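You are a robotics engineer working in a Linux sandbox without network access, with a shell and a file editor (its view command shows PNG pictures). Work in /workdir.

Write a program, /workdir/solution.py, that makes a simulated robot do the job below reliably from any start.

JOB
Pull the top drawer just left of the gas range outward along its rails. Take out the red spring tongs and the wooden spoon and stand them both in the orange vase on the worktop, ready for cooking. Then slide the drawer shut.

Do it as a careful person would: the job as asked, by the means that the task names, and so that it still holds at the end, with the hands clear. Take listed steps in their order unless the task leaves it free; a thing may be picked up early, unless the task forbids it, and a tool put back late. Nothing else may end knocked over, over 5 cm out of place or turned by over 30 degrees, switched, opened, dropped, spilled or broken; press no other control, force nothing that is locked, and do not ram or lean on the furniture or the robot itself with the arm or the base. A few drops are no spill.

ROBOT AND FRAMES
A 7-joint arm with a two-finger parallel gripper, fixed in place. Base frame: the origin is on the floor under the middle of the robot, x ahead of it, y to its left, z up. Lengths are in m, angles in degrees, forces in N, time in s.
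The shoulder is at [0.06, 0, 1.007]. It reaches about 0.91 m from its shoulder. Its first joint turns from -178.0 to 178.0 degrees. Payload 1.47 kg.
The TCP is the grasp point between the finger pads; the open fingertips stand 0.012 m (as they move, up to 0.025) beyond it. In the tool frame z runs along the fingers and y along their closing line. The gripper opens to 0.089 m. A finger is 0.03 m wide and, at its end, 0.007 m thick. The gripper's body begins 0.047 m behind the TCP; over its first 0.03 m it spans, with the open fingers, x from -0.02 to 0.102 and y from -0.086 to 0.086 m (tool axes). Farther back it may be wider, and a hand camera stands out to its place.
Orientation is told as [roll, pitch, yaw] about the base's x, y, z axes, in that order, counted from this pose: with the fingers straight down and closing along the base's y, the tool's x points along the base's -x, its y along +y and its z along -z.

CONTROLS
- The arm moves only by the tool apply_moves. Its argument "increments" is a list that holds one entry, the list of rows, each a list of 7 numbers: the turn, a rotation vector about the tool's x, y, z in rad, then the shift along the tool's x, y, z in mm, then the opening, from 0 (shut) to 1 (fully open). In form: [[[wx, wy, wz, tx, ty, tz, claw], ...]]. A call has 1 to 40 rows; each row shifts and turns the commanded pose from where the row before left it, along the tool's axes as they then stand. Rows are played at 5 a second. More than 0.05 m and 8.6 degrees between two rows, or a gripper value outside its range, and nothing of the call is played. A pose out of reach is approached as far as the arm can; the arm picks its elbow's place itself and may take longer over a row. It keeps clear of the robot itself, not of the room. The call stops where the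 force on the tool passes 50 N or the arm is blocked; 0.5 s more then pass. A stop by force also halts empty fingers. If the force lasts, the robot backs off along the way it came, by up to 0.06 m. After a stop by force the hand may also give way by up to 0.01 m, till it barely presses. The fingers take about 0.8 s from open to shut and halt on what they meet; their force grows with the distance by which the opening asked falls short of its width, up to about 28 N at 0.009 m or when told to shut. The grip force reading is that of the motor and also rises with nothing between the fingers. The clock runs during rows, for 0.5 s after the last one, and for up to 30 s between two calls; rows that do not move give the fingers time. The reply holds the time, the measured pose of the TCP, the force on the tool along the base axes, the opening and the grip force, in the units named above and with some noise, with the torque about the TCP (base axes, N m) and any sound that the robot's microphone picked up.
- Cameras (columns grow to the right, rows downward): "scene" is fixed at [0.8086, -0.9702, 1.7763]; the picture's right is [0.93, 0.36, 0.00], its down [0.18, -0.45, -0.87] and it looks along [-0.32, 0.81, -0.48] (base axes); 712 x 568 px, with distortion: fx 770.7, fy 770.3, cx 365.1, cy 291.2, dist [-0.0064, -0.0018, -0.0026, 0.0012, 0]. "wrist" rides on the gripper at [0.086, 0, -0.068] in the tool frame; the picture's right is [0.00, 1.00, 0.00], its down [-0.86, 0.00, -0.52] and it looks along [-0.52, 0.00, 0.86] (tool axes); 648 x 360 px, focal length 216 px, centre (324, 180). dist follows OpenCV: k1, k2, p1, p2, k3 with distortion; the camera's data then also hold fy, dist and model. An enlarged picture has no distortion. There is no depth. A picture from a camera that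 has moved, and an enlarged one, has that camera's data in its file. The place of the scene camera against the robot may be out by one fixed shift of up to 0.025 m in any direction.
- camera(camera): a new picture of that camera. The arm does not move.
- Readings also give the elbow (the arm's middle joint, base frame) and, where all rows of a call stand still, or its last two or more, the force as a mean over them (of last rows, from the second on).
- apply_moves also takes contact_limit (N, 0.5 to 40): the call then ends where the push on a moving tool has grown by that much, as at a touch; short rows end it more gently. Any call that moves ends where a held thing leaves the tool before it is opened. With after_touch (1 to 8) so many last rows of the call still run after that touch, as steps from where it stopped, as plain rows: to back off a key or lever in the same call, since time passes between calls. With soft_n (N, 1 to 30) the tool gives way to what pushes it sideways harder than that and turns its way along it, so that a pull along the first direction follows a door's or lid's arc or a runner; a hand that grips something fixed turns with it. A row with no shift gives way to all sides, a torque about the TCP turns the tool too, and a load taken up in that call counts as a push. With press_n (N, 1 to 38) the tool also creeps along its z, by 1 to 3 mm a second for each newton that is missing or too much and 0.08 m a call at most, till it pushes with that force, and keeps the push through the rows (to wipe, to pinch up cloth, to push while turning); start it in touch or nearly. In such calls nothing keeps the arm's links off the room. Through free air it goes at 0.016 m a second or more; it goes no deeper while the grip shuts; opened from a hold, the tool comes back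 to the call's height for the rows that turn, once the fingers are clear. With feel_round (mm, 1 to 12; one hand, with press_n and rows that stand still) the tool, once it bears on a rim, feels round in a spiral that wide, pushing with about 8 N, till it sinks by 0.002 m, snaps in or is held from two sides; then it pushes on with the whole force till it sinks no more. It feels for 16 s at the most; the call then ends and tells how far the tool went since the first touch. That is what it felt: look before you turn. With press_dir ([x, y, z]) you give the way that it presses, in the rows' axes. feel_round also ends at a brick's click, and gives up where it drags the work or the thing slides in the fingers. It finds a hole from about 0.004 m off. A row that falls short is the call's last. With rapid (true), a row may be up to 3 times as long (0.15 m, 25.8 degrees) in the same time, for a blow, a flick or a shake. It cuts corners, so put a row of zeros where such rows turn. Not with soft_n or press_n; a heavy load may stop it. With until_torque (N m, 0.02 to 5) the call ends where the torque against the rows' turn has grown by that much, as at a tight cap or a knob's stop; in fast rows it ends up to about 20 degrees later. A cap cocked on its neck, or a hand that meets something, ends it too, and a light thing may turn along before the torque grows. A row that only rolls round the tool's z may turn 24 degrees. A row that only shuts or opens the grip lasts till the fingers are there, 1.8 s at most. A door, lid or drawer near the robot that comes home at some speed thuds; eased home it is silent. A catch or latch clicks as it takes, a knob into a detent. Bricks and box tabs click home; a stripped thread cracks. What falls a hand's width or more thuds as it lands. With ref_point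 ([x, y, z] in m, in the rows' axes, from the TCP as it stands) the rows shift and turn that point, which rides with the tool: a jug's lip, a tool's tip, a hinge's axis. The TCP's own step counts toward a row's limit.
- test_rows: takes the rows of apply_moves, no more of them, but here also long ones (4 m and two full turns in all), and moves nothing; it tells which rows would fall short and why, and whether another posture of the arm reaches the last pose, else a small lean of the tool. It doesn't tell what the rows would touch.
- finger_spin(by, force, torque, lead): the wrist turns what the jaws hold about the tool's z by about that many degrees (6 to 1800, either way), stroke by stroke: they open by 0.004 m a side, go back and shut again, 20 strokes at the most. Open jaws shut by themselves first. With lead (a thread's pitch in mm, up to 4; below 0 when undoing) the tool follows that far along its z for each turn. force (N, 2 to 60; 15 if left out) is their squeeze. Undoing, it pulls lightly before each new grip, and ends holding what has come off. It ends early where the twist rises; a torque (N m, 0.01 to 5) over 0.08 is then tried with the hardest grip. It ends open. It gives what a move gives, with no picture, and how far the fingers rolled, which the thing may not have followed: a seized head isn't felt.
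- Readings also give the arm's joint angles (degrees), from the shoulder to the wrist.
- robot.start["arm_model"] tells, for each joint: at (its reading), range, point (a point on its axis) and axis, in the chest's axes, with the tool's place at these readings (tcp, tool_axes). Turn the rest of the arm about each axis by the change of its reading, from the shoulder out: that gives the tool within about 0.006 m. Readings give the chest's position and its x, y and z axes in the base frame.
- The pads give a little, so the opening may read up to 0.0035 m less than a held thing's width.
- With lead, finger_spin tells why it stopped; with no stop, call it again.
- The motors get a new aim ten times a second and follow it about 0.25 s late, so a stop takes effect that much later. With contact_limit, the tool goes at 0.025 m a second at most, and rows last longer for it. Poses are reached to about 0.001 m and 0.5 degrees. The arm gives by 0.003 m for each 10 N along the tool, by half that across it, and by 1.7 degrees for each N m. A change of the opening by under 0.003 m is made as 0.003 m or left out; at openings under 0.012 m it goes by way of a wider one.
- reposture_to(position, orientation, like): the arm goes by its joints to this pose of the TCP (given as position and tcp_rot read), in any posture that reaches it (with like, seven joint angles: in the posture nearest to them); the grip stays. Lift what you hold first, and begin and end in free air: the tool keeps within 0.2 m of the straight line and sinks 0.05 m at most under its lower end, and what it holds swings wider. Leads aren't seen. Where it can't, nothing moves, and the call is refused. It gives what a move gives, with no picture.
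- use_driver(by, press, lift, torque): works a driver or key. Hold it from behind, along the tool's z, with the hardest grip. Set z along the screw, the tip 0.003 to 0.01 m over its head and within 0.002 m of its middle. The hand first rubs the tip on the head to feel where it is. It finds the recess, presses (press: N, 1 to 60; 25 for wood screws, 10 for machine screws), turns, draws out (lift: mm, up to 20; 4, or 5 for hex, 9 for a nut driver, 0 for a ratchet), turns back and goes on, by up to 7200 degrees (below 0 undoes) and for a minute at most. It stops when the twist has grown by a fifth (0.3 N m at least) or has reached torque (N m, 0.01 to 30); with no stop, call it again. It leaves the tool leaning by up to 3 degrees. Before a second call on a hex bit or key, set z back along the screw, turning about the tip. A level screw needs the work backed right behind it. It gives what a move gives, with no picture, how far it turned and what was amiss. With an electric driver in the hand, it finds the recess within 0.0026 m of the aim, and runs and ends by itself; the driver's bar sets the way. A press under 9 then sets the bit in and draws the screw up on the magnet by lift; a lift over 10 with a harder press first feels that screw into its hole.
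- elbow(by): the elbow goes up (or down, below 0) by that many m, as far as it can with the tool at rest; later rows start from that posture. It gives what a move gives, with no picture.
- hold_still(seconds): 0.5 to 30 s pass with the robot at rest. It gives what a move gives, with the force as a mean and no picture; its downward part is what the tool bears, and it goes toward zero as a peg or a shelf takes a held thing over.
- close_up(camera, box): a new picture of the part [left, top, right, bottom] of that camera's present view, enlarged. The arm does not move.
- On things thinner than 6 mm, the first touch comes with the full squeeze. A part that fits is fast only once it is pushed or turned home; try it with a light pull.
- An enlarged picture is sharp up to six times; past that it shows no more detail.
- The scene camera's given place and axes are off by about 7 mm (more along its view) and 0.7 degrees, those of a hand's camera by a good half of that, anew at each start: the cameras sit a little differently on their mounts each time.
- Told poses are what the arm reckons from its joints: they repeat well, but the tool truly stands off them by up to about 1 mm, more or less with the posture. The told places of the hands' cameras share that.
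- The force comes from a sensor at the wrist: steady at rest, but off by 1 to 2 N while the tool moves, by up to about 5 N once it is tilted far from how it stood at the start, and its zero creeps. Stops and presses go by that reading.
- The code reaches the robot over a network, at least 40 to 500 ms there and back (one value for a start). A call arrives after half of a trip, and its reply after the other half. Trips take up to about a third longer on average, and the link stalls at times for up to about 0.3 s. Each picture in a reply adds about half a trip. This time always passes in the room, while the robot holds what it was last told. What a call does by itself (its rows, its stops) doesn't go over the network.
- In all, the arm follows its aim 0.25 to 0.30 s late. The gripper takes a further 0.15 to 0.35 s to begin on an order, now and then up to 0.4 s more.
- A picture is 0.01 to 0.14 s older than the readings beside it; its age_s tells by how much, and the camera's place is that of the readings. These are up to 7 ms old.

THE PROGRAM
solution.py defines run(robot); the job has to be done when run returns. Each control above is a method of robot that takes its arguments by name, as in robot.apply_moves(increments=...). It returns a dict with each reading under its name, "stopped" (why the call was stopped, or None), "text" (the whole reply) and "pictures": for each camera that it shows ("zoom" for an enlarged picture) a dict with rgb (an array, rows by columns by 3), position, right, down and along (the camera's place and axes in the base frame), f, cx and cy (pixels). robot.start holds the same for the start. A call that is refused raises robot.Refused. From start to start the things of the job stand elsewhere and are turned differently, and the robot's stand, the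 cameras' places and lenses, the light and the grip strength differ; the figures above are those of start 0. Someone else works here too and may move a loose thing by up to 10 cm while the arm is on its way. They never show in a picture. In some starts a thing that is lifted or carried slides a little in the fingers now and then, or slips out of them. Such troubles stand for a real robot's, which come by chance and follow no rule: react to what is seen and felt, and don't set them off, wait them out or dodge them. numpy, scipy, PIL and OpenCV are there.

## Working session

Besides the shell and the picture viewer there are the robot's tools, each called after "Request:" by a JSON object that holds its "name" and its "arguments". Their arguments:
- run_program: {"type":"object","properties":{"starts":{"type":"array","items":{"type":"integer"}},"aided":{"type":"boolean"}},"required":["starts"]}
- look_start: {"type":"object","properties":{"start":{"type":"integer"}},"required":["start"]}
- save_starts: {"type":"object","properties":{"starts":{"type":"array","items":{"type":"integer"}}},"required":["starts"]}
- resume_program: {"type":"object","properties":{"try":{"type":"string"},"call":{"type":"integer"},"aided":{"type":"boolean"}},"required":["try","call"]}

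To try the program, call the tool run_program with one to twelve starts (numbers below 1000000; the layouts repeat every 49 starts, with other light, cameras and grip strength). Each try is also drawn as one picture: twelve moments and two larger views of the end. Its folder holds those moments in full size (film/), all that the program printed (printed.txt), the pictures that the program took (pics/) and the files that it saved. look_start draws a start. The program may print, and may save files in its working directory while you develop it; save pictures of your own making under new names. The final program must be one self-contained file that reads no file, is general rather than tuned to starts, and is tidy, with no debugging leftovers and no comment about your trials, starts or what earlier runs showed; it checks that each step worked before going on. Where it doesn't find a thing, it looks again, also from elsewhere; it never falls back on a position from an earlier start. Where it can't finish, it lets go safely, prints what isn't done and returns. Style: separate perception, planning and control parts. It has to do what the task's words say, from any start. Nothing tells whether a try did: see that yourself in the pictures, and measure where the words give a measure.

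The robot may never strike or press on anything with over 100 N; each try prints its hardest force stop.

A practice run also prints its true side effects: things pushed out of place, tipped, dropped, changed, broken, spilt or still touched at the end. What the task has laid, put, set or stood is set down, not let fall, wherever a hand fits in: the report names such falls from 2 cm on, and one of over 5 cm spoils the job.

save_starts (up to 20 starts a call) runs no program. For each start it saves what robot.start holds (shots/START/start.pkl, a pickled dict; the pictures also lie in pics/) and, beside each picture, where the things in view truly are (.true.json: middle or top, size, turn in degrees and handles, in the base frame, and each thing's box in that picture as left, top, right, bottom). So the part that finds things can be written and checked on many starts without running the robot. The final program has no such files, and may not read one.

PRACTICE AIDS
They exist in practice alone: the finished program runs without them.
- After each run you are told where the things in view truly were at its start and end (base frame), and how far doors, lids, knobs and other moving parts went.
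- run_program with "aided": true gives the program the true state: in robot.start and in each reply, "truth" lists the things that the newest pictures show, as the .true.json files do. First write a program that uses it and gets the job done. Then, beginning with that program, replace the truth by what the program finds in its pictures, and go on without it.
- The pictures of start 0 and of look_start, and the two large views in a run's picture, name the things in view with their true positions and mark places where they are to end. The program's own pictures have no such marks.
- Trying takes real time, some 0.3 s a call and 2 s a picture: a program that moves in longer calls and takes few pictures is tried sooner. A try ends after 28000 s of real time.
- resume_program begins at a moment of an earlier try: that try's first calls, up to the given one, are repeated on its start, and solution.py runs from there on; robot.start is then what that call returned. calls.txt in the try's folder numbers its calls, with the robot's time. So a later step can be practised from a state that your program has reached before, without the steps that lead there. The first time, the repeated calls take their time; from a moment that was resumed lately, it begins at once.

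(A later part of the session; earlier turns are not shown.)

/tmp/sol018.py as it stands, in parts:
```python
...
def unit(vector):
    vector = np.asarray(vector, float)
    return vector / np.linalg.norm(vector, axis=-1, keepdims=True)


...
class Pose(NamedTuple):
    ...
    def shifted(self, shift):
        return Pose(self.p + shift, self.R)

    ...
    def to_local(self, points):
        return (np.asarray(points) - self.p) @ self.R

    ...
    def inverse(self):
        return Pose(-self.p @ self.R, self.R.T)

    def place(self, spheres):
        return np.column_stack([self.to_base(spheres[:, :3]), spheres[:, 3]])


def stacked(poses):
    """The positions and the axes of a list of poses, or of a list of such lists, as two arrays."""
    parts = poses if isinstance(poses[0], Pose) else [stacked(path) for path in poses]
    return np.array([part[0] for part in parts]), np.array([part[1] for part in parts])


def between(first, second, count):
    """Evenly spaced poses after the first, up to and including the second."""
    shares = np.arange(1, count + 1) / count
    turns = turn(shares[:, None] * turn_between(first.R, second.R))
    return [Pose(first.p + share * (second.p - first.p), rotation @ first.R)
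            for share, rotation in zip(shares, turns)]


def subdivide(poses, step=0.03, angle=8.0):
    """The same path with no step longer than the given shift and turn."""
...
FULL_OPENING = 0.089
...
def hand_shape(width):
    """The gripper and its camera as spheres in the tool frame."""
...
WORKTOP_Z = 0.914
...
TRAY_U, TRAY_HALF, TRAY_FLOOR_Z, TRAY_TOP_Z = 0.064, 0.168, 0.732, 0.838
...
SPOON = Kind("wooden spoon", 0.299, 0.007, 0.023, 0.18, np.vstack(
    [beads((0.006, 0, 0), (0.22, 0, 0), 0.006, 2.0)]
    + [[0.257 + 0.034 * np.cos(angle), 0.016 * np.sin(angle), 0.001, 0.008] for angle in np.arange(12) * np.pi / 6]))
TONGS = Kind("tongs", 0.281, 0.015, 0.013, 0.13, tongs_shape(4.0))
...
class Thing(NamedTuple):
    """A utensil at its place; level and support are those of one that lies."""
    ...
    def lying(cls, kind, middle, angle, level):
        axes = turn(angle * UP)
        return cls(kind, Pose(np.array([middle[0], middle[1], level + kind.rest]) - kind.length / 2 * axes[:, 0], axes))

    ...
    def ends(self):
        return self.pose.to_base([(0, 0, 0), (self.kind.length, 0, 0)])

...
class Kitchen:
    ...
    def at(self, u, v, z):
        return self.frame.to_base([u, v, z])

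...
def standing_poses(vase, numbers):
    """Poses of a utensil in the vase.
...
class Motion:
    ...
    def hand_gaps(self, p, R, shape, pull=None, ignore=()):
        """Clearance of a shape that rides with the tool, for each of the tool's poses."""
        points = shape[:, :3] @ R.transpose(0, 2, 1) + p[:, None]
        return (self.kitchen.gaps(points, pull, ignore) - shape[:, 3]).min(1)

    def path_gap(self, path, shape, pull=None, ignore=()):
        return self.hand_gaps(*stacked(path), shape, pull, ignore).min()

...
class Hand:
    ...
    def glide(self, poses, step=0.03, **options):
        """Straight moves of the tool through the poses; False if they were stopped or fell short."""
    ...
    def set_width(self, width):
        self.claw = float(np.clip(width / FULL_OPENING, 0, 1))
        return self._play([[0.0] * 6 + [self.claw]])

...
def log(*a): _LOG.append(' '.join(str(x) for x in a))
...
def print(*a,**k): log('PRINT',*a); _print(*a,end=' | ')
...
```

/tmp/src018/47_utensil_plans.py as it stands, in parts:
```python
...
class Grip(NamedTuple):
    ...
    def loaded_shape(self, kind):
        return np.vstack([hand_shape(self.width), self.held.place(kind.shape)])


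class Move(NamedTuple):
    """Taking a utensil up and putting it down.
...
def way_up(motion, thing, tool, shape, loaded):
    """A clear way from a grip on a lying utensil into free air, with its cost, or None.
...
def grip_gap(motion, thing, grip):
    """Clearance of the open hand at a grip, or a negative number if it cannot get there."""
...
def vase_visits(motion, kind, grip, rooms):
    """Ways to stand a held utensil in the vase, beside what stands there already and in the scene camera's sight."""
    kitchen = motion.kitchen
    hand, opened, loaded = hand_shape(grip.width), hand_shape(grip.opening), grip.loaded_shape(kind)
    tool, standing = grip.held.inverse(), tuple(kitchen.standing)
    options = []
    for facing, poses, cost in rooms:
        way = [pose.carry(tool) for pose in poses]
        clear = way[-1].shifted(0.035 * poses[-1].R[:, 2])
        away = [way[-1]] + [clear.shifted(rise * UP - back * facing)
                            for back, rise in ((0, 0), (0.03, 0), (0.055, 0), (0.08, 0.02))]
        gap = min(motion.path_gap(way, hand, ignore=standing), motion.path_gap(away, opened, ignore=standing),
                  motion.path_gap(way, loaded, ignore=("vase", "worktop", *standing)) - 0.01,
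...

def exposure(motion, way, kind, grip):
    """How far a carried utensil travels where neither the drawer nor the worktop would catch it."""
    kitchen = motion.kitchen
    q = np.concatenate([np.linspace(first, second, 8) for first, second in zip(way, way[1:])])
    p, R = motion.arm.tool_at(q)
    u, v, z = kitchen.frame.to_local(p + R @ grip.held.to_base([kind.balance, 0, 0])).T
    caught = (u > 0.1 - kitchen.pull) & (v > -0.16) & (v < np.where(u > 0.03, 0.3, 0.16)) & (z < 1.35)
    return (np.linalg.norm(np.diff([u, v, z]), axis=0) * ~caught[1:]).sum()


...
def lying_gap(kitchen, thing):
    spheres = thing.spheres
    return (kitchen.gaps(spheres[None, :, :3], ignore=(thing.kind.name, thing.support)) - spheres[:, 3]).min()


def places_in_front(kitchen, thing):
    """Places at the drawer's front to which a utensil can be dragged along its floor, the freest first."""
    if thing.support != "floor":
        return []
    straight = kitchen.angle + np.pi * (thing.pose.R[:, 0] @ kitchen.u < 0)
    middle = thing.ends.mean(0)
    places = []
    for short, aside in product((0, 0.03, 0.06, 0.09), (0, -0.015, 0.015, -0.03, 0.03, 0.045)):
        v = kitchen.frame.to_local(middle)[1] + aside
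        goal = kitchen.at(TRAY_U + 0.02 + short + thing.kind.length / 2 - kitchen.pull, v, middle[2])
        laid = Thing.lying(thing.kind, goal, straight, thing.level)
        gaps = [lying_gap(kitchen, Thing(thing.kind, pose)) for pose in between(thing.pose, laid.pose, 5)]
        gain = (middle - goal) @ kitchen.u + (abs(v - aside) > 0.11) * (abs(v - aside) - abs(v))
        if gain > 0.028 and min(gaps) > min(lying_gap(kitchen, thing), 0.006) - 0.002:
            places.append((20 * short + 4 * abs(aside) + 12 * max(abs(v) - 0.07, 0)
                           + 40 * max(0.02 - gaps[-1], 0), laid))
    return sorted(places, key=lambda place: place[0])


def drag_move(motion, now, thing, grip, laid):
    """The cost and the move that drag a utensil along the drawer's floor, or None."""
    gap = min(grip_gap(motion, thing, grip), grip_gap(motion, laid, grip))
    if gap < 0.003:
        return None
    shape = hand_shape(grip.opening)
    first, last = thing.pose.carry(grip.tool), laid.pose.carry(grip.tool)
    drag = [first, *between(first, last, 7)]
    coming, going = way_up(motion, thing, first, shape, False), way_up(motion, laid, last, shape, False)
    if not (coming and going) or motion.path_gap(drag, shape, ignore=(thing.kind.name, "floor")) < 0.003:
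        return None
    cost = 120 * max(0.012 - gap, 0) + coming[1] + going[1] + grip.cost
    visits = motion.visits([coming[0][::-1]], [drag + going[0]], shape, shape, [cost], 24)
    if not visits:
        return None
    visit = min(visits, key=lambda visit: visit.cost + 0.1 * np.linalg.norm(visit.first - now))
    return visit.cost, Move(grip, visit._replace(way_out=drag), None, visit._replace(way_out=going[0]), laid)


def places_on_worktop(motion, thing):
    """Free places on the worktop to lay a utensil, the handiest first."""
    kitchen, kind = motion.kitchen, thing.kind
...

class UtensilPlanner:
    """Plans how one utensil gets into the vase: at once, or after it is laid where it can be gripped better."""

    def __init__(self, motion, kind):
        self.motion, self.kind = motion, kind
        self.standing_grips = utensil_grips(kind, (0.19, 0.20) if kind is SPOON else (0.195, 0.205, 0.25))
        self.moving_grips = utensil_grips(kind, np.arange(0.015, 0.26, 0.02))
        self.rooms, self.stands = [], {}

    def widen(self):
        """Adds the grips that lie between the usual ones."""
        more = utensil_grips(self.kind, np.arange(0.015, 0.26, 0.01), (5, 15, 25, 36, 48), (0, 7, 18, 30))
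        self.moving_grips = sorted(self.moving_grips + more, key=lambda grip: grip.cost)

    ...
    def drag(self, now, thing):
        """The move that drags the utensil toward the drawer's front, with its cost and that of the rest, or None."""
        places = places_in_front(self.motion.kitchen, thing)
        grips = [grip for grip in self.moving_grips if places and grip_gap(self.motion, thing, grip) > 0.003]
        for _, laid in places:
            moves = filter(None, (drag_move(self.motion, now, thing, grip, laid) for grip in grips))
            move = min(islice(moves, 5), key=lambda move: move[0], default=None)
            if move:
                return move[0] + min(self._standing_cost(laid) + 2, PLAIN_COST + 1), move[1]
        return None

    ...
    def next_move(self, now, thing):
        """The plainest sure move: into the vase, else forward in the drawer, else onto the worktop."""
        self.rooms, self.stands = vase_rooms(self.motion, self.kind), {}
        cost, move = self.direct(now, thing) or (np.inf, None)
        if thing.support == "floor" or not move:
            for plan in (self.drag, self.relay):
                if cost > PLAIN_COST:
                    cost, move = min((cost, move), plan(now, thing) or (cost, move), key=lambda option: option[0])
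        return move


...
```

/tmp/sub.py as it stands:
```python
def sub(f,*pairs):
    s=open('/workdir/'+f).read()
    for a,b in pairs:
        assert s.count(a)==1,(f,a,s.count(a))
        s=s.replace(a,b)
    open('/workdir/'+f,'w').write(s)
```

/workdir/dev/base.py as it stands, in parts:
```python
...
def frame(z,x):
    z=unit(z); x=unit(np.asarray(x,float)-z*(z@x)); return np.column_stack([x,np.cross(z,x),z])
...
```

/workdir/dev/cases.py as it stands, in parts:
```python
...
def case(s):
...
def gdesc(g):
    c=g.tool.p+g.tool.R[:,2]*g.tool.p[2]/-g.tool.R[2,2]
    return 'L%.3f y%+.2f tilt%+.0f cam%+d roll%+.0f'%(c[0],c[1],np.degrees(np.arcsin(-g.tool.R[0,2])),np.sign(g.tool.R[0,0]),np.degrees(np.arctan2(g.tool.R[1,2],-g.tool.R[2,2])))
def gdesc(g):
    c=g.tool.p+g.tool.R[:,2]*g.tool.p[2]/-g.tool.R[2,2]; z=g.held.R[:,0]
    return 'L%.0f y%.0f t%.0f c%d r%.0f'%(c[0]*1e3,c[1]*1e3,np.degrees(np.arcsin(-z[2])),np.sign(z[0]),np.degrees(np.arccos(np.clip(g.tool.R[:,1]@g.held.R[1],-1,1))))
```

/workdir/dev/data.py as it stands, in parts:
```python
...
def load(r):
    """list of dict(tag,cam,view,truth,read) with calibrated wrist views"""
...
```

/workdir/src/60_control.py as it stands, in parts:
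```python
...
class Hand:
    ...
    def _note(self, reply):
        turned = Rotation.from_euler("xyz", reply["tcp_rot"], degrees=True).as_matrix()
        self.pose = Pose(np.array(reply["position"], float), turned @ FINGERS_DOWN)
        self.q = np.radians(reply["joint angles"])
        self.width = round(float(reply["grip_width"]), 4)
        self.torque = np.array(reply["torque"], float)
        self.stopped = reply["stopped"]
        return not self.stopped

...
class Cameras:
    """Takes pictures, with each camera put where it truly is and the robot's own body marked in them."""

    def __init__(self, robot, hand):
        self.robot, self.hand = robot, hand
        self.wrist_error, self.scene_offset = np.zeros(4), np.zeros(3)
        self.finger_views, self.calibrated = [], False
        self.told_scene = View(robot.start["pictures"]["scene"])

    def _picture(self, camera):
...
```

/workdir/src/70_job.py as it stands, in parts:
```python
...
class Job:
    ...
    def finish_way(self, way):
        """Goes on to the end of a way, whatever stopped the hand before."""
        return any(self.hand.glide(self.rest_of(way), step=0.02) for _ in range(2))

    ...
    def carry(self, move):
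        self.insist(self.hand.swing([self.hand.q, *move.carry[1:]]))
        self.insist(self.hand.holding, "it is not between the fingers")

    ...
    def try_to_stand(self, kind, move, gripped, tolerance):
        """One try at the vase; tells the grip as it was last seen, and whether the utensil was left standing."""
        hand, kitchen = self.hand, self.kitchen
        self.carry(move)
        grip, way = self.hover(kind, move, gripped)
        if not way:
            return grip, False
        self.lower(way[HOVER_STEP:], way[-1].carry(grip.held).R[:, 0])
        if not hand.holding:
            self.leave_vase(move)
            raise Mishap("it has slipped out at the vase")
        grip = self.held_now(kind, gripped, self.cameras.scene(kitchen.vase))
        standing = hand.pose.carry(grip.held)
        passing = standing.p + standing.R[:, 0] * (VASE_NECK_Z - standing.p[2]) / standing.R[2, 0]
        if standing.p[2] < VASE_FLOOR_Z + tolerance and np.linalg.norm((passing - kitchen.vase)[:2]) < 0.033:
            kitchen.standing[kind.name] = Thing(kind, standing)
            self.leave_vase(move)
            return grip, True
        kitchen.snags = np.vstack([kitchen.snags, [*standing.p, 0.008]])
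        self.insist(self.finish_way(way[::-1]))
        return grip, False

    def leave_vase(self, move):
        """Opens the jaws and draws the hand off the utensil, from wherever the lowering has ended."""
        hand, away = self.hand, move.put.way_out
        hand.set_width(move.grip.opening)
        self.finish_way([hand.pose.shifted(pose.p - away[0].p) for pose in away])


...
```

View /workdir/runs/018_start73/film.png

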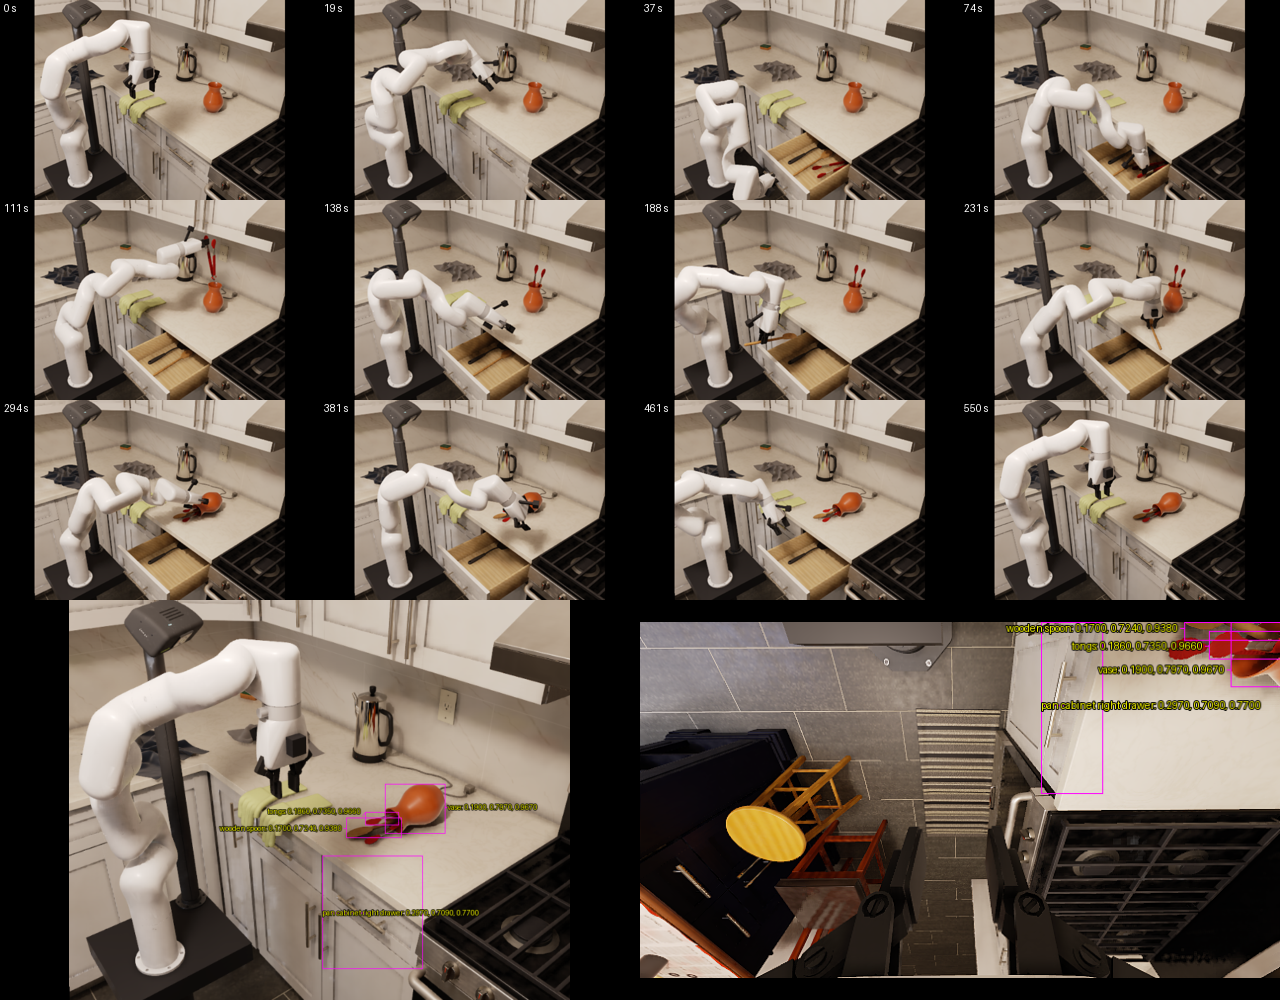

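```bash
cd /workdir; sed -n 108,160p runs/018_start73/calls.log | cut -c1-250 | sed 's/q \[[^]]*\]//'; sed -n 55,72p runs/018_start73/calls.log | cut -c1-200 | grep -v repos| sed 's/q \[[^]]*\]//'
```

```text
> carry_out ('wooden spoon', 'stand L200 t-0 c1 r0', 'cost -0.0 0.8')
  #85 apply t219 cpu10 [0.2404, 0.5168, 1.1889] F [-0.1, -0.3, -0.2] T  w 0.0264     
  #86 repos t222  [0.2502, 0.569, 1.1123] F [0.0, 0.0, 0.4] T  w 0.0264  dq1   
  #87 repos t224  [0.2563, 0.6039, 1.0166] F [-0.2, -0.5, -0.1] T  w 0.0264  dq1   
> aim
< aim [0, 0, 0]
  #89 apply t228  [0.256, 0.6039, 0.9766] F [0.0, 0.0, 0.3] T [0.0, -0.01, -0.01] w 0.0264   {'contact_limit': 10}  
> aim
< aim [0, -1, 0]
  #91 apply t231  [0.2561, 0.603, 0.9391] F [-0.7, -0.5, 0.7] T [0.0, -0.05, 0.0] w 0.0264   {'contact_limit': 3} STOP stopped in row 4: the force on the tool changed by as much as was asked; the commanded pose now lie
  #92 apply t232  [0.2561, 0.6031, 0.9391] F [-0.4, -0.1, 0.3] T  w 0.0264     
  #93 apply t233  [0.2554, 0.6036, 0.9399] F [-0.5, -0.6, 0.4] T  w 0.0112     
> lift
  #94 apply t239  [0.2562, 0.6039, 1.0355] F [-0.4, -0.1, -0.6] T [0.03, -0.05, 0.0] w 0.0112   {'contact_limit': 10}  
> try_to_stand
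  #95 repos t241  [0.1742, 0.7594, 1.1443] F [-0.3, 0.1, -0.6] T  w 0.0112  dq2   
  #96 repos t243  [0.1747, 0.6839, 1.2995] F [0.0, 0.3, -0.8] T  w 0.0112  dq31   
> track_vase
< track_vase (np.float64(0.002), [0, 0])
  #98 apply t246  [0.1885, 0.7737, 1.2991] F [0.6, -0.1, -1.0] T  w 0.0112     
> track_vase
< track_vase (np.float64(0.002), [0, 0])
> held_now
< held_now ('', 'foot moved', [2, 1, 1], 'foot-vase', [2, -3, 198], 'true handle in model', [90, 1, 0], 'true foot z', 1.109)
> lower
  #101 apply t257  [0.1919, 0.8358, 1.1141] F [0.5, -0.1, 0.5] T [0.04, -0.08, 0.03] w 0.0112   {'contact_limit': 3} STOP stopped in row 13: the force on the tool changed by as much as was asked; the commanded pose now
> held_now
< held_now ('UNSURE', 'foot moved', [0, 0, 0], 'foot-vase', [2, 25, 2], 'true handle in model', [92, 0, -1], 'true foot z', 0.917)
  #104 apply t260  [0.1921, 0.8358, 1.114] F [0.5, -0.1, -0.3] T  w 0.0253     
  #105 apply t262  [0.1729, 0.7216, 1.1306] F [0.0, 0.1, -2.3] T  w 0.0259     
< try_to_stand True
> check_vase
  #106 apply t268  [0.1731, 0.7219, 1.1309] F [0.2, -0.3, -0.5] T  w 0.0915     
  #107 repos t271  [0.1186, 0.6657, 1.1478] F [-0.8, -1.9, 0.5] T  w 0.0888  dq0   
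> track_vase
< track_vase (None, [29, 91])
> track_vase
< track_vase (None, [29, 91])
  #110 repos t280 cpu6 [0.1239, 0.662, 1.1396] F [-0.3, -1.9, -0.7] T  w 0.0888  dq3   
> track_vase
< track_vase (None, [31, 86])
> track_vase
< track_vase (None, [31, 86])
  #113 repos t294 cpu11 [0.219, 0.6936, 1.0425] F [0.1, -0.2, -0.4] T  w 0.0888  dq1   
  #114 repos t296  [0.2861, 0.6689, 1.1256] F [0.0, 0.1, -0.5] T  w 0.0888  dq0   
> track_vase
< track_vase (None, [5, 46])
> track_vase
< track_vase (None, [5, 46])
< check_vase []
< carry_out RAISES it does not stand in the vase
PRINT The wooden spoon: it does not stand in the vase
> track_vase
  #47 apply t110  [0.1568, 0.7617, 1.352] F [0.2, 0.2, -2.0] T  w 0.0048     
> track_vase
< track_vase (np.float64(0.001), [0, 0])
> held_now
< held_now ('', 'foot moved', [0, 3, -10], 'foot-vase', [-4, -12, 198], 'true handle in model', [117, 2, -4], 'true foot z', 1.123)
> lower
  #50 apply t122  [0.1663, 0.8545, 1.1652] F [0.3, -0.2, -0.5] T [0.0, -0.04, 0.02] w 0.0048   {'contact_limit': 3} STOP stopped in row 13: the force on the tool changed by
> held_now
< held_now ('', 'foot moved', [1, 4, -36], 'foot-vase', [-4, -40, 9], 'true handle in model', [116, 3, -17], 'true foot z', 0.928)
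  #53 apply t125  [0.1655, 0.8554, 1.1652] F [0.3, 0.0, -0.4] T  w 0.024     
  #54 apply t128  [0.1481, 0.7427, 1.1897] F [0.5, 0.3, -0.3] T  w 0.024     
< try_to_stand True
> check_vase
  #55 apply t130  [0.1479, 0.7428, 1.19] F [0.4, -0.1, -0.5] T  w 0.0888     
> track_vase
< track_vase (np.float64(0.002), [0, 0])
< check_vase [('ton', 'foot', [-3, -10, 2], 'handle', [117, 0, 0], [0.928, 1.2])]
```

```bash
cd /workdir; cat > /tmp/v73.py <<'EOF'
import pickle,numpy as np,cv2
L=pickle.load(open('/workdir/runs/018_start73/log.pkl','rb'))
ims=[]
for i in (99,100,102,103,108,109):
    n,kw,rep=L[i]
    for k,p in rep['pictures'].items():
        im=np.array(p['rgb']); h=360; im=cv2.resize(im,(int(im.shape[1]*h/im.shape[0]),h)); cv2.putText(im,str(i),(5,20),0,.7,(255,255,0),2); ims.append(im)
for i in range(101,109):
    n,kw,rep=L[i]; print(i,n,rep.get('t'),rep.get('grip_width'),rep.get('force'),rep.get('torque'),[(t['name'][:4],t['centre'],t.get('tilt')) for t in rep.get('truth',[]) if t['name'] in('vase','tongs','wooden spoon')], [l for l in rep['text'].split('\n') if 'sound' in l or 'heard' in l])
rows=[np.hstack(ims[i:i+2]) for i in (0,2,4)]; w=max(r.shape[1] for r in rows)
cv2.imwrite('/tmp/v/a.png',np.vstack([np.pad(r,((0,0),(0,w-r.shape[1]),(0,0))) for r in rows])[...,::-1])
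EOF
python3 /tmp/v73.py
```

```text
101 apply_moves 256.6 0.0112 [0.5, -0.1, 0.5] [0.04, -0.08, 0.03] [('tong', [0.181, 0.855, 1.064], 83), ('vase', [0.195, 0.843, 1.0], 0), ('wood', [0.197, 0.857, 1.067], 94)] []
102 close_up None None None None [('tong', [0.181, 0.855, 1.064], 83), ('vase', [0.195, 0.843, 1.0], 0), ('wood', [0.197, 0.857, 1.067], 94)] []
103 camera None None None None [('tong', [0.181, 0.855, 1.064], 83), ('vase', [0.195, 0.843, 1.0], 0), ('wood', [0.197, 0.857, 1.067], 94)] []
104 apply_moves 259.8 0.0253 [0.5, -0.1, -0.3] [0.02, -0.04, -0.01] [('tong', [0.181, 0.854, 1.064], 83), ('vase', [0.195, 0.843, 1.0], 0), ('wood', [0.191, 0.822, 1.059], 109)] []
105 apply_moves 262.1 0.0259 [0.0, 0.1, -2.3] [0.08, -0.02, 0.01] [('tong', [0.169, 0.761, 1.074], 104), ('vase', [0.192, 0.792, 1.008], 32), ('wood', [0.18, 0.737, 1.076], 118)] []
106 apply_moves 267.9 0.0915 [0.2, -0.3, -0.5] [0.09, -0.04, 0.05] [('tong', [0.166, 0.75, 1.075], 107), ('vase', [0.191, 0.786, 1.008], 35), ('wood', [0.18, 0.742, 1.058], 123)] []
107 reposture_to 270.6 0.0888 [-0.8, -1.9, 0.5] [0.1, -0.03, 0.03] [('tong', [0.141, 0.698, 1.066], 105), ('vase', [0.167, 0.752, 0.996], 56), ('wood', [0.143, 0.702, 1.047], 124)] []
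108 close_up None None None None [('tong', [0.141, 0.698, 1.066], 105), ('vase', [0.166, 0.752, 0.996], 56), ('wood', [0.143, 0.702, 1.047], 124)] []
```

View /tmp/v/a.png

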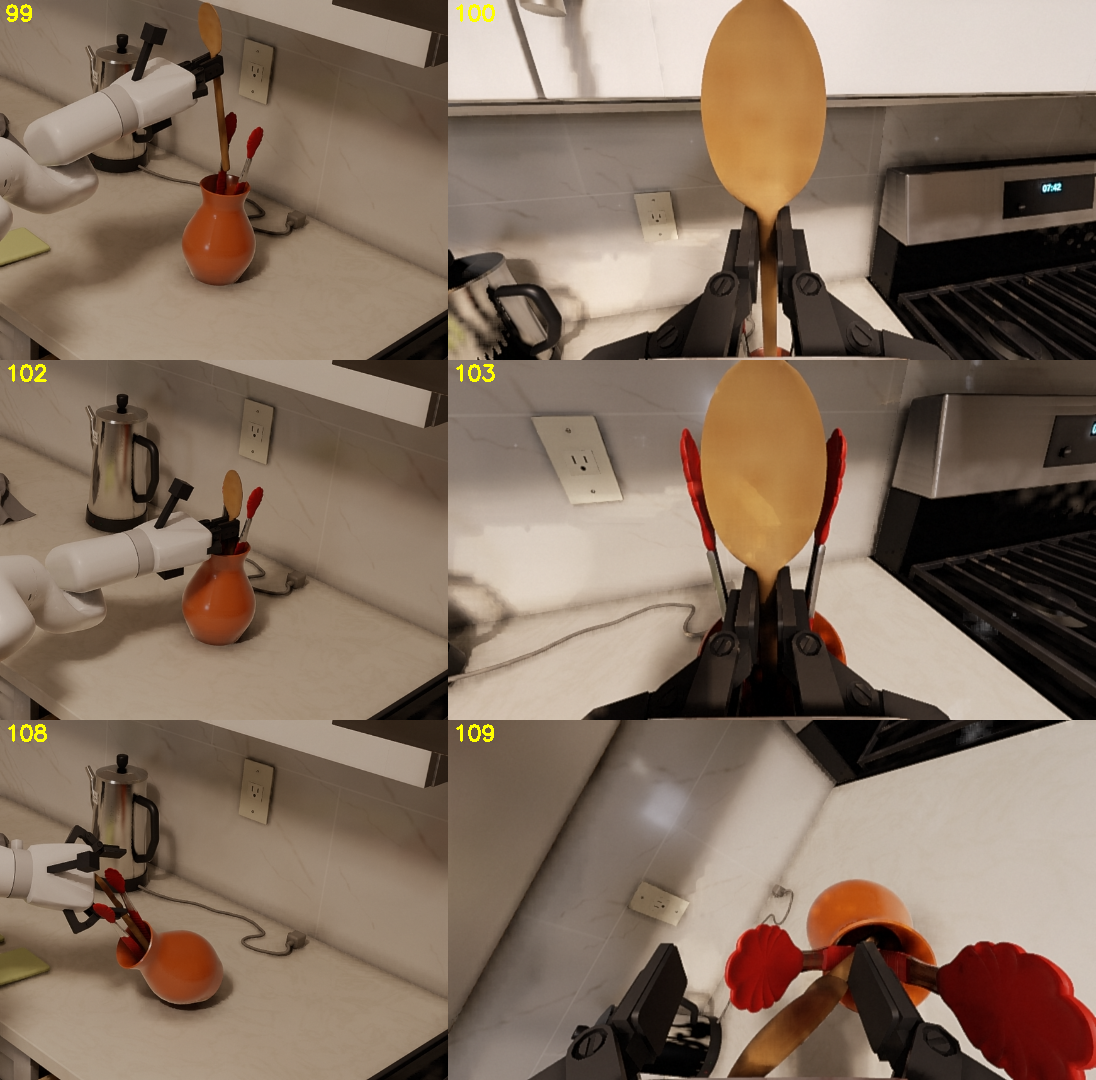

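```bash
cd /workdir; awk '/carry_out \(.tongs/{f=1} f' runs/018_start67/calls.log | cut -c1-260 | sed 's/q \[[^]]*\]//' | head -42 | tail -34; grep "look_over" runs/018_start67/calls.log | grep "<" | cut -c1-300
```

```text
  #36 apply t74  [0.3519, 0.3086, 0.8001] F [0.4, 0.0, 0.1] T [-0.01, 0.05, -0.01] w 0.0235   {'contact_limit': 10}  
> aim
< aim [0, 0, 0]
  #38 apply t78  [0.3523, 0.3078, 0.7641] F [0.2, -1.2, 1.0] T [0.05, 0.02, 0.01] w 0.0235   {'contact_limit': 3} STOP stopped in row 4: the force on the tool changed by as much as was asked; the commanded pose now lies on th
  #39 apply t79  [0.3522, 0.308, 0.7642] F [0.1, -0.8, 0.5] T  w 0.0235     
  #40 apply t80  [0.3526, 0.3093, 0.7685] F [-0.7, -1.2, 6.9] T  w 0.0061     
> lift
  #41 apply t100  [0.0762, 0.3132, 1.1244] F [-0.2, -0.3, -1.5] T [0.0, 0.03, -0.01] w 0.0041   {'contact_limit': 10}  
> try_to_stand
  #42 repos t102  [0.3577, 0.3871, 1.1784] F [0.3, 0.1, -1.6] T  w 0.0041  dq5   
  #43 repos t104  [0.5134, 0.3284, 1.2793] F [1.1, 0.4, -0.3] T  w 0.0  dq21  STOP the held thing left the tool; the commanded pose is now the measured one ['heard: thud']
< try_to_stand RAISES the held thing left the tool; the commanded pose is now the measured one
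< carry_out RAISES the held thing left the tool; the commanded pose is now the measured one
PRINT The tongs: the held thing left the tool; the commanded pose is now the measured one
> track_vase
< track_vase (np.float64(0.003), [-2, -1])
  #45 apply t107  [0.5124, 0.3282, 1.2795] F [0.1, 0.4, -0.5] T  w 0.0887     
> look_over
  #46 repos t110  [0.3606, 0.428, 1.0914] F [0.3, 0.0, -0.4] T  w 0.0887  dq0   
  #47 repos t112  [0.2121, 0.4037, 0.9406] F [0.1, 0.0, -0.4] T  w 0.0887  dq3   
  #49 repos t116 cpu2 [0.2375, 0.4072, 0.9394] F [0.1, 0.0, -0.3] T  w 0.0887  dq2   
  #50 repos t118  [0.2645, 0.4081, 0.9375] F [0.1, -0.1, -0.2] T  w 0.0884  dq3   
  #51 repos t120  [0.2902, 0.4074, 0.9353] F [0.0, 0.1, -0.6] T  w 0.0887  dq8   
  #52 repos t122  [0.3164, 0.4058, 0.9336] F [-0.1, -0.2, -0.5] T  w 0.0887  dq12   
  #54 repos t128 cpu2 [0.3117, 0.2827, 0.988] F [0.4, 0.4, -0.7] T  w 0.0887  dq1   
  #56 repos t134 cpu3 [0.3337, 0.4512, 1.0098] F [-0.1, -0.2, -0.4] T  w 0.0887  dq5   
< look_over ('NONE', ['floor', 'pull 0.250 true 0.250', 'woo [7, 0, -1] tilt0 at [-0.14, -0.02, 0.16, -0.02]', 'tur [-1, -2, 1] tilt0 at [-0.15, 0.07, 0.17, 0.07]'])
> look_over
  #58 repos t140 cpu3 [0.4718, 0.3543, 1.1647] F [0.0, 0.0, -0.4] T  w 0.0884  dq6   
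< look_over ('FOUND', ['worktop', 'pull 0.250 true 0.250', 'woo [7, 0, -1] tilt0 at [-0.14, -0.02, 0.16, -0.02]', 'tur [-1, -2, 1] tilt0 at [-0.15, 0.07, 0.17, 0.07]', 'ton [5, -2, -1] tilt0 at [0.18, 0.02, 0.46, 0.0]'])
> track_vase
< track_vase (None, [-2, -1])
  #61 apply t145  [0.4716, 0.3546, 1.1646] F [0.1, 0.1, -0.3] T  w 0.0887     
> look_over
< look_over ('FOUND', ['floor', 'pull 0.251 true 0.250', 'ton [0, -2, -1] tilt0 at [0.18, -0.08, -0.1, -0.07]', 'woo [-2, 3, 0] tilt0 at [-0.14, -0.02, 0.16, -0.02]', 'tur [-1, -3, 2] tilt0 at [-0.15, 0.07, 0.17, 0.07]'])
< look_over ('NONE', ['floor', 'pull 0.250 true 0.250', 'woo [7, 0, -1] tilt0 at [-0.14, -0.02, 0.16, -0.02]', 'tur [-1, -2, 1] tilt0 at [-0.15, 0.07, 0.17, 0.07]'])
< look_over ('FOUND', ['worktop', 'pull 0.250 true 0.250', 'woo [7, 0, -1] tilt0 at [-0.14, -0.02, 0.16, -0.02]', 'tur [-1, -2, 1] tilt0 at [-0.15, 0.07, 0.17, 0.07]', 'ton [5, -2, -1] tilt0 at [0.18, 0.02, 0.46, 0.0]'])
< look_over ('FOUND', ['worktop', 'pull 0.250 true 0.250', 'woo [7, 0, -1] tilt0 at [-0.14, -0.02, 0.16, -0.02]', 'tur [-1, -2, 1] tilt0 at [-0.15, 0.07, 0.17, 0.07]', 'ton [2, -3, -4] tilt0 at [0.18, 0.02, 0.46, 0.0]'])
< look_over ('FOUND', ['worktop', 'pull 0.250 true 0.250', 'woo [7, 0, -1] tilt0 at [-0.14, -0.02, 0.16, -0.02]', 'tur [-1, -2, 1] tilt0 at [-0.15, 0.07, 0.17, 0.07]', 'ton [2, -3, -4] tilt0 at [0.18, 0.02, 0.46, 0.0]'])
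< look_over ('FOUND', ['floor', 'pull 0.256 true 0.250', 'tur [-1, -2, 0] tilt0 at [-0.15, 0.07, 0.17, 0.07]', 'ton [2, -3, -4] tilt0 at [0.18, 0.02, 0.46, 0.0]', 'woo [-2, 0, -5] tilt0 at [-0.14, -0.02, 0.16, -0.02]'])
< look_over ('FOUND', ['worktop', 'pull 0.256 true 0.250', 'tur [-1, -2, 0] tilt0 at [-0.15, 0.07, 0.17, 0.07]', 'ton [4, -4, -4] tilt0 at [0.18, 0.02, 0.46, 0.0]', 'woo [1, 0, 1] tilt0 at [-0.02, 0.13, 0.13, -0.13]'])
< look_over ('FOUND', ['worktop', 'pull 0.256 true 0.250', 'tur [-1, -2, 0] tilt0 at [-0.15, 0.07, 0.17, 0.07]', 'ton [2, -3, -4] tilt0 at [0.18, 0.02, 0.46, 0.0]'])
< look_over ('FOUND', ['worktop', 'pull 0.256 true 0.250', 'tur [-1, -2, 0] tilt0 at [-0.15, 0.07, 0.17, 0.07]', 'ton [1, -3, -4] tilt0 at [0.18, 0.02, 0.46, 0.0]'])
< look_over ('FOUND', ['worktop', 'pull 0.256 true 0.250', 'tur [-1, -2, 0] tilt0 at [-0.15, 0.07, 0.17, 0.07]', 'ton [2, -3, -4] tilt0 at [0.18, 0.02, 0.46, 0.0]'])
```

View /workdir/runs/018_start67/film.png

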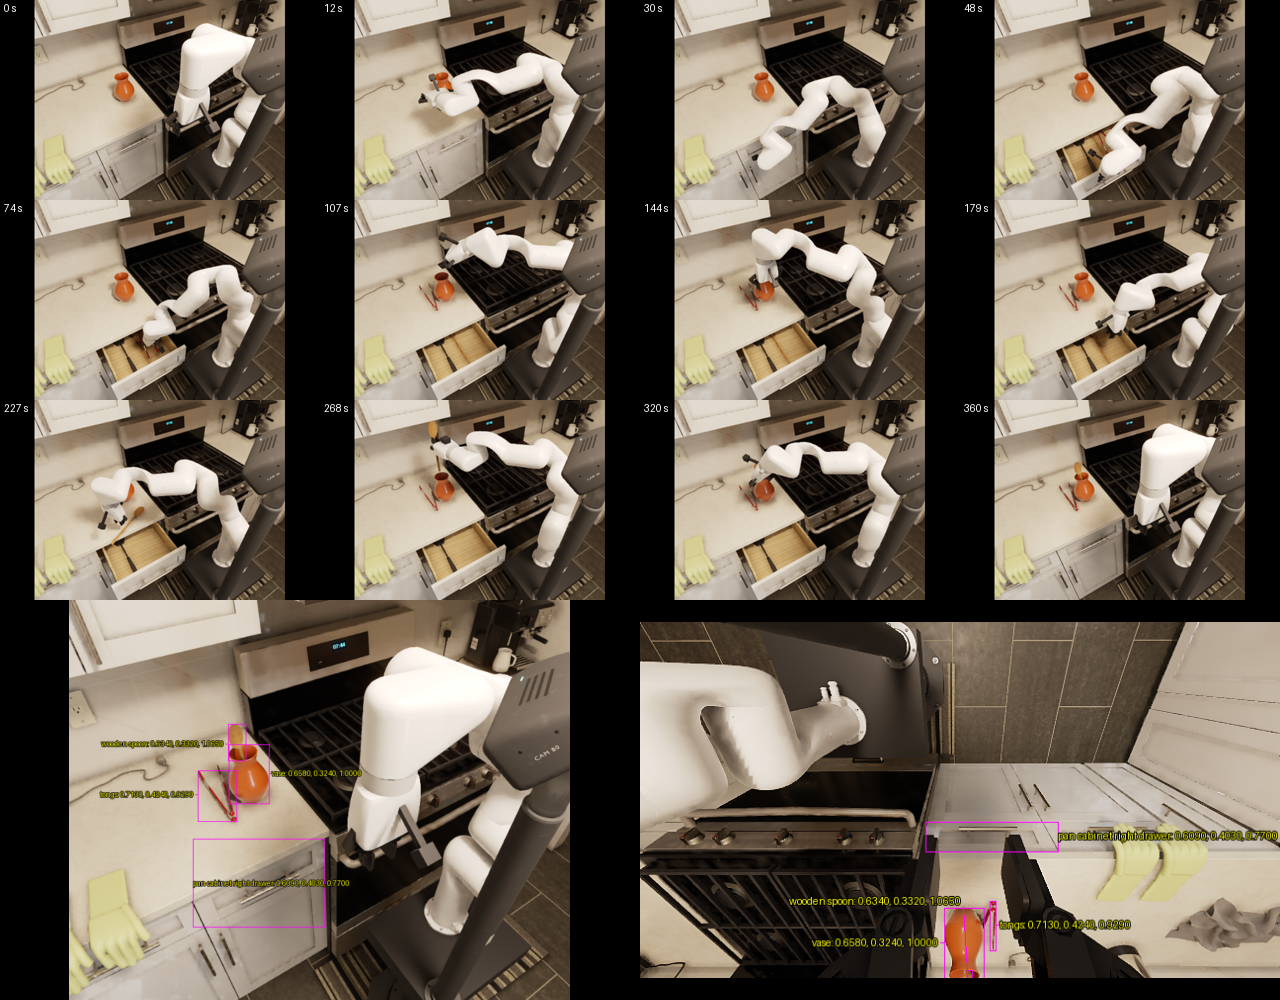

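```bash
cd /workdir; cat > /tmp/e4.py <<'EOF'
exec(open('/workdir/dev/sub.py').read())
s=open('src/47_utensil_plans.py').read()
a=s.index('def places_in_front'); b=s.index('class UtensilPlanner')
s=s[:a]+'''def places_in_front(kitchen, thing):
    """Places in the drawer that are nearer its front, or farther from its side, than the utensil; the freest first."""
    straight = kitchen.angle + np.pi * (thing.pose.R[:, 0] @ kitchen.u < 0)
    middle = thing.ends.mean(0)
    places = []
    for short, aside in product((0, 0.03, 0.06, 0.09), (0, -0.015, 0.015, -0.03, 0.03, 0.045)):
        v = kitchen.frame.to_local(middle)[1] + aside
        goal = kitchen.at(TRAY_U + 0.02 + short + thing.kind.length / 2 - kitchen.pull, v, middle[2])
        laid = Thing.lying(thing.kind, goal, straight, thing.level)
        gain = (middle - goal) @ kitchen.u + (abs(v - aside) > 0.11) * (abs(v - aside) - abs(v))
        if gain > 0.028:
            places.append((20 * short + 4 * abs(aside) + 12 * max(abs(v) - 0.07, 0)
                           + 40 * max(0.02 - lying_gap(kitchen, laid), 0), laid))
    return sorted(places, key=lambda place: place[0])


def places_on_worktop(motion, thing):
    """Free places on the worktop to lay a utensil, the handiest first."""
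    kitchen, kind = motion.kitchen, thing.kind
    along = thing.pose.R[:, 0]
    places = []
    for u, v, angle in product((0.05, 0.09, 0.13, 0.19, 0.25), np.arange(-0.15, 0.26, 0.05), np.arange(12) * np.pi / 6):
        laid = Thing.lying(kind, kitchen.at(u, v, 0), kitchen.angle + angle, WORKTOP_Z)
        foot, head = kitchen.frame.to_local(laid.ends)[:, 0]
        gap = lying_gap(kitchen, laid)
        if gap > 0.025 and head > 0.045 and foot > (-0.05 if kind is SPOON else 0.03):
            reach = np.linalg.norm(laid.ends.mean(0) - motion.arm.shoulder)
            places.append((8 * max(reach - 0.5, 0) + 0.4 * (1 - along @ laid.pose.R[:, 0]) + 25 * max(0.07 - gap, 0)
                           + 15 * max(0.03 - foot, 0), laid))
    return sorted(places, key=lambda place: place[0])


def slides_freely(kitchen, thing, poses):
    """Whether a lying utensil passes through the poses without coming up against anything."""
    least = min(lying_gap(kitchen, thing), 0.006) - 0.002
    return all(lying_gap(kitchen, Thing(thing.kind, pose)) > least for pose in poses)


def drag_places(motion, thing):
    """Places to which a utensil can be dragged over what it lies on, the handiest first."""
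    kitchen = motion.kitchen
    places = places_in_front(kitchen, thing) if thing.support == "floor" else places_on_worktop(motion, thing)
    return (laid for _, laid in places if np.linalg.norm(laid.ends - thing.ends, axis=1).max() > 0.02
            and slides_freely(kitchen, thing, between(thing.pose, laid.pose, 8)))


def drag_move(motion, now, thing, grip, laid):
    """The cost and the move that drag a utensil over what it lies on, or None."""
    gap = min(grip_gap(motion, thing, grip), grip_gap(motion, laid, grip))
    if gap < 0.003:
        return None
    shape = hand_shape(grip.opening)
    first, last = thing.pose.carry(grip.tool), laid.pose.carry(grip.tool)
    drag = subdivide([first, last], 0.02, 7.0)
    if (motion.path_gap(drag, shape, ignore=(thing.kind.name, thing.support)) < 0.003
            or not slides_freely(motion.kitchen, thing, [pose.carry(grip.tool.inverse()) for pose in drag])):
        return None
    coming, going = way_up(motion, thing, first, shape, False), way_up(motion, laid, last, shape, False)
    if not (coming and going):
        return None
    cost = 120 * max(0.012 - gap, 0) + coming[1] + going[1] + grip.cost
    visits = motion.visits([coming[0][::-1]], [drag + going[0]], shape, shape, [cost], 24)
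    if not visits:
        return None
    visit = min(visits, key=lambda visit: visit.cost + 0.1 * np.linalg.norm(visit.first - now))
    return visit.cost, Move(grip, visit._replace(way_out=drag), None, visit._replace(way_out=going[0]), laid)


'''+s[b:]
open('src/47_utensil_plans.py','w').write(s)
sub('src/47_utensil_plans.py',
('''        """The move that drags the utensil toward the drawer's front, with its cost and that of the rest, or None."""
        places = places_in_front(self.motion.kitchen, thing)
        grips = [grip for grip in self.moving_grips if places and grip_gap(self.motion, thing, grip) > 0.003]
        for _, laid in places:
''','''        """The move that drags the utensil to a handier place, with its cost and that of the rest, or None."""
        places = list(islice(drag_places(self.motion, thing), 24))
        grips = [grip for grip in self.moving_grips if places and grip_gap(self.motion, thing, grip) > 0.003]
        for laid in places:
'''),
('''else forward in the drawer, else onto the worktop."""''','''else dragged to a handier place, else laid on the worktop."""'''))
sub('src/70_job.py',
('''            self.leave_vase(move)
            raise''','''            self.leave_vase(kind, move)
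            raise'''),
('''            self.leave_vase(move)
            return''','''            self.leave_vase(kind, move)
            return'''),
('''    def leave_vase(self, move):
        """Opens the jaws and draws the hand off the utensil, from wherever the lowering has ended."""
        hand, away = self.hand, move.put.way_out
        hand.set_width(move.grip.opening)
        self.finish_way([hand.pose.shifted(pose.p - away[0].p) for pose in away])
''','''    def leave_vase(self, kind, move):
        """Opens the jaws and draws the hand off the utensil, from wherever the lowering has ended.

        The spoon's bowl would catch behind half-open pads, so they open fully as soon as there is room.
        """
        hand, away = self.hand, move.put.way_out
        way = [hand.pose.shifted(pose.p - away[0].p) for pose in away]
        hand.set_width(move.grip.opening)
        if kind is SPOON:
            hand.glide([room_to_open(self.motion, way)])
            hand.set_width(FULL_OPENING)
        self.finish_way(way)
'''))
sub('src/47_utensil_plans.py',
('''def exposure(''','''def room_to_open(motion, way):
    """The first pose, on the way off the standing spoon, at which the jaws can open fully without meeting the tongs."""
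    sweep = np.vstack([hand_shape(width) for width in np.linspace(0.03, FULL_OPENING, 6)])
    poses = subdivide(way, 0.004)[:7]
    clear = motion.hand_gaps(*stacked(poses), sweep, ignore=(SPOON.name,)) > 0.001
    return poses[np.argmax(clear)] if clear.any() else poses[-1]


def exposure('''),
('''    hand, opened, loaded = hand_shape(grip.width), hand_shape(grip.opening), grip.loaded_shape(kind)
''','''    hand, loaded = hand_shape(grip.width), grip.loaded_shape(kind)
    opened = hand_shape(FULL_OPENING if kind is SPOON else grip.opening)
'''))
EOF
python3 /tmp/e4.py; ./build.sh; cat > dev/drops.py <<'EOF'
exec(open('/workdir/dev/cases.py').read())
for s in map(int,sys.argv[1:]):
    rng=np.random.default_rng(s); k,m,T,q,d=case(s%49); kind=(TONGS,SPOON)[s%2]
    for n in (TONGS.name,kind.name): k.lying.pop(n,None)
    if kind is SPOON:
        f=unit((k.vase-m.arm.shoulder)*[1,1,0]); p,R=standing_poses(k.vase,np.array([[.0085,0,-.016,0,0,np.arctan2(f[1],f[0])]])); k.standing[TONGS.name]=Thing(TONGS,Pose(p[0],R[0]))
    while True:
        c=k.at(0,0,0)+(k.vase-k.at(0,0,0))*rng.uniform(.4,1)+rng.normal(size=3)*.1
        th=Thing.lying(kind,c,rng.uniform(0,7),WORKTOP_Z); u,v,_=k.frame.to_local(c)
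        if u>.04 and v>-.17 and lying_gap(k,th)>0: break
    k.lying[kind.name]=th; t0=time.time(); P=UtensilPlanner(m,kind); msg=['gap%.0f'%(1e3*lying_gap(k,th)),np.round(k.frame.to_local(th.ends)[:,:2].ravel(),2).tolist()]
    for _ in range(4):
        mv=P.next_move(q,th)
        if not mv: P.widen(); msg.append("(wide)"); mv=P.next_move(q,th)
        if not mv: msg.append("NONE"); break
        msg.append(('stand' if not mv.laid else 'lay' if mv.carry else 'drag')+' '+gdesc(mv.grip).split(' c')[0]); q=mv.put.last
        if not mv.laid: break
        th=mv.laid; k.lying[kind.name]=th
    print(s,kind.name[0],'%.0fs'%(time.time()-t0),*msg,flush=True)
EOF
export OMP_NUM_THREADS=1; (timeout 560 python3 dev/drops.py $(seq 0 2 48) > /tmp/d0.txt 2>&1 &) ; timeout 560 python3 dev/drops.py $(seq 1 2 47) > /tmp/d1.txt 2>&1; sleep 5; cat /tmp/d0.txt /tmp/d1.txt | cut -c1-150
```

```text
2537 solution.py
0 t 2s gap38 [0.15, 0.17, 0.04, -0.09] stand L205 y-26 t-0
2 t 2s gap24 [0.25, 0.08, 0.0, 0.22] stand L205 y26 t-0
4 t 2s gap23 [0.18, 0.11, 0.34, -0.12] stand L205 y-26 t-30
6 t 15s gap5 [0.28, 0.01, 0.48, -0.19] drag L15 y0 t-42 drag L135 y19 t-42 drag L135 y19 t-42 drag L135 y19 t-42
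8 t 3s gap82 [-0.0, 0.04, 0.28, 0.07] stand L205 y-26 t-10
10 t 49s gap6 [-0.07, 0.13, 0.18, -0.0] drag L135 y-19 t-10 stand L195 y-25 t-20
12 t 3s gap83 [-0.05, -0.02, 0.22, -0.1] stand L205 y-26 t-20
14 t 2s gap24 [0.28, 0.18, 0.01, 0.24] stand L205 y26 t-0
16 t 3s gap43 [-0.03, 0.06, 0.16, -0.15] stand L205 y-26 t-0
18 t 3s gap74 [-0.06, -0.05, 0.18, 0.08] stand L205 y26 t-0
20 t 3s gap35 [0.1, 0.16, 0.35, 0.05] stand L205 y-26 t-20
22 t 2s gap57 [0.24, -0.1, -0.04, -0.12] stand L205 y-26 t10
24 t 2s gap46 [0.2, -0.07, -0.0, 0.12] stand L205 y26 t-0
26 t 2s gap35 [-0.06, 0.03, 0.15, -0.15] stand L205 y-26 t-0
28 t 7s gap3 [0.0, 0.07, 0.27, -0.02] drag L135 y19 t-10 stand L205 y-26 t-0
30 t 5s gap63 [0.11, 0.13, 0.31, -0.07] stand L195 y-25 t-10
32 t 14s gap24 [0.11, 0.07, 0.38, 0.15] drag L115 y-17 t-30 stand L205 y26 t-20
34 t 3s gap24 [0.07, -0.07, 0.17, 0.2] stand L195 y25 t-10
36 t 3s gap52 [0.15, 0.07, -0.03, -0.14] stand L205 y-26 t-0
38 t 3s gap59 [-0.01, -0.04, 0.24, 0.1] stand L195 y25 t-20
40 t 4s gap110 [-0.05, -0.03, 0.22, 0.04] stand L205 y26 t-20
42 t 3s gap17 [0.16, -0.2, 0.19, 0.08] stand L205 y26 t-0
44 t 3s gap35 [0.07, 0.1, 0.33, -0.02] stand L195 y25 t-10
46 t 5s gap24 [0.13, 0.24, 0.24, -0.02] stand L195 y25 t-10
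48 t 2s gap21 [0.22, 0.18, 0.17, -0.1] stand L250 y-31 t20
1 w 10s gap11 [0.11, -0.2, 0.17, 0.1] (wide) NONE
3 w 9s gap31 [-0.02, 0.23, 0.11, -0.03] stand L200 y0 t-0
5 w 9s gap28 [-0.02, 0.23, 0.17, 0.0] stand L200 y0 t-10
7 w 11s gap87 [0.41, 0.02, 0.12, -0.02] stand L200 y0 t10
9 w 16s gap12 [-0.01, -0.15, 0.29, -0.18] drag L135 y0 t-20 stand L200 y0 t-0
11 w 9s gap18 [0.13, 0.0, 0.06, 0.29] stand L200 y0 t-0
13 w 8s gap25 [0.28, 0.22, 0.12, -0.04] stand L200 y0 t-0
15 w 10s gap72 [0.42, 0.1, 0.23, -0.13] (wide) NONE
17 w 9s gap24 [0.09, -0.02, 0.26, 0.22] stand L200 y0 t-10
19 w 19s gap25 [0.09, 0.02, 0.39, 0.06] lay L75 y0 t-20 stand L200 y0 t-0
21 w 10s gap39 [0.35, -0.14, 0.34, 0.16] (wide) NONE
23 w 15s gap9 [0.39, 0.08, 0.1, 0.13] drag L195 y0 t20 stand L200 y0 t10
25 w 27s gap15 [-0.01, -0.19, 0.2, 0.02] drag L95 y0 t-0 stand L200 y0 t-20
27 w 12s gap18 [0.32, 0.32, 0.41, 0.03] (wide) NONE
29 w 15s gap59 [0.17, 0.03, 0.46, 0.12] drag L35 y0 t-30 stand L200 y0 t-30
31 w 8s gap24 [0.32, -0.05, 0.16, 0.21] stand L200 y0 t10
33 w 8s gap74 [0.24, 0.11, 0.07, -0.14] stand L200 y0 t-0
35 w 10s gap20 [0.22, 0.41, 0.31, 0.12] (wide) NONE
37 w 11s gap25 [0.34, 0.18, 0.41, -0.11] (wide) NONE
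39 w 11s gap1 [0.33, 0.29, 0.11, 0.09] (wide) NONE
41 w 11s gap24 [0.26, -0.04, -0.01, -0.16] stand L200 y0 t-0
43 w 19s gap13 [0.38, -0.12, 0.08, -0.17] drag L195 y0 t10 stand L200 y0 t10
45 w 9s gap17 [0.35, 0.1, 0.08, -0.02] stand L200 y0 t10
47 w 16s gap37 [0.04, 0.09, 0.2, -0.16] drag L115 y0 t-0 stand L200 y0 t-0
```

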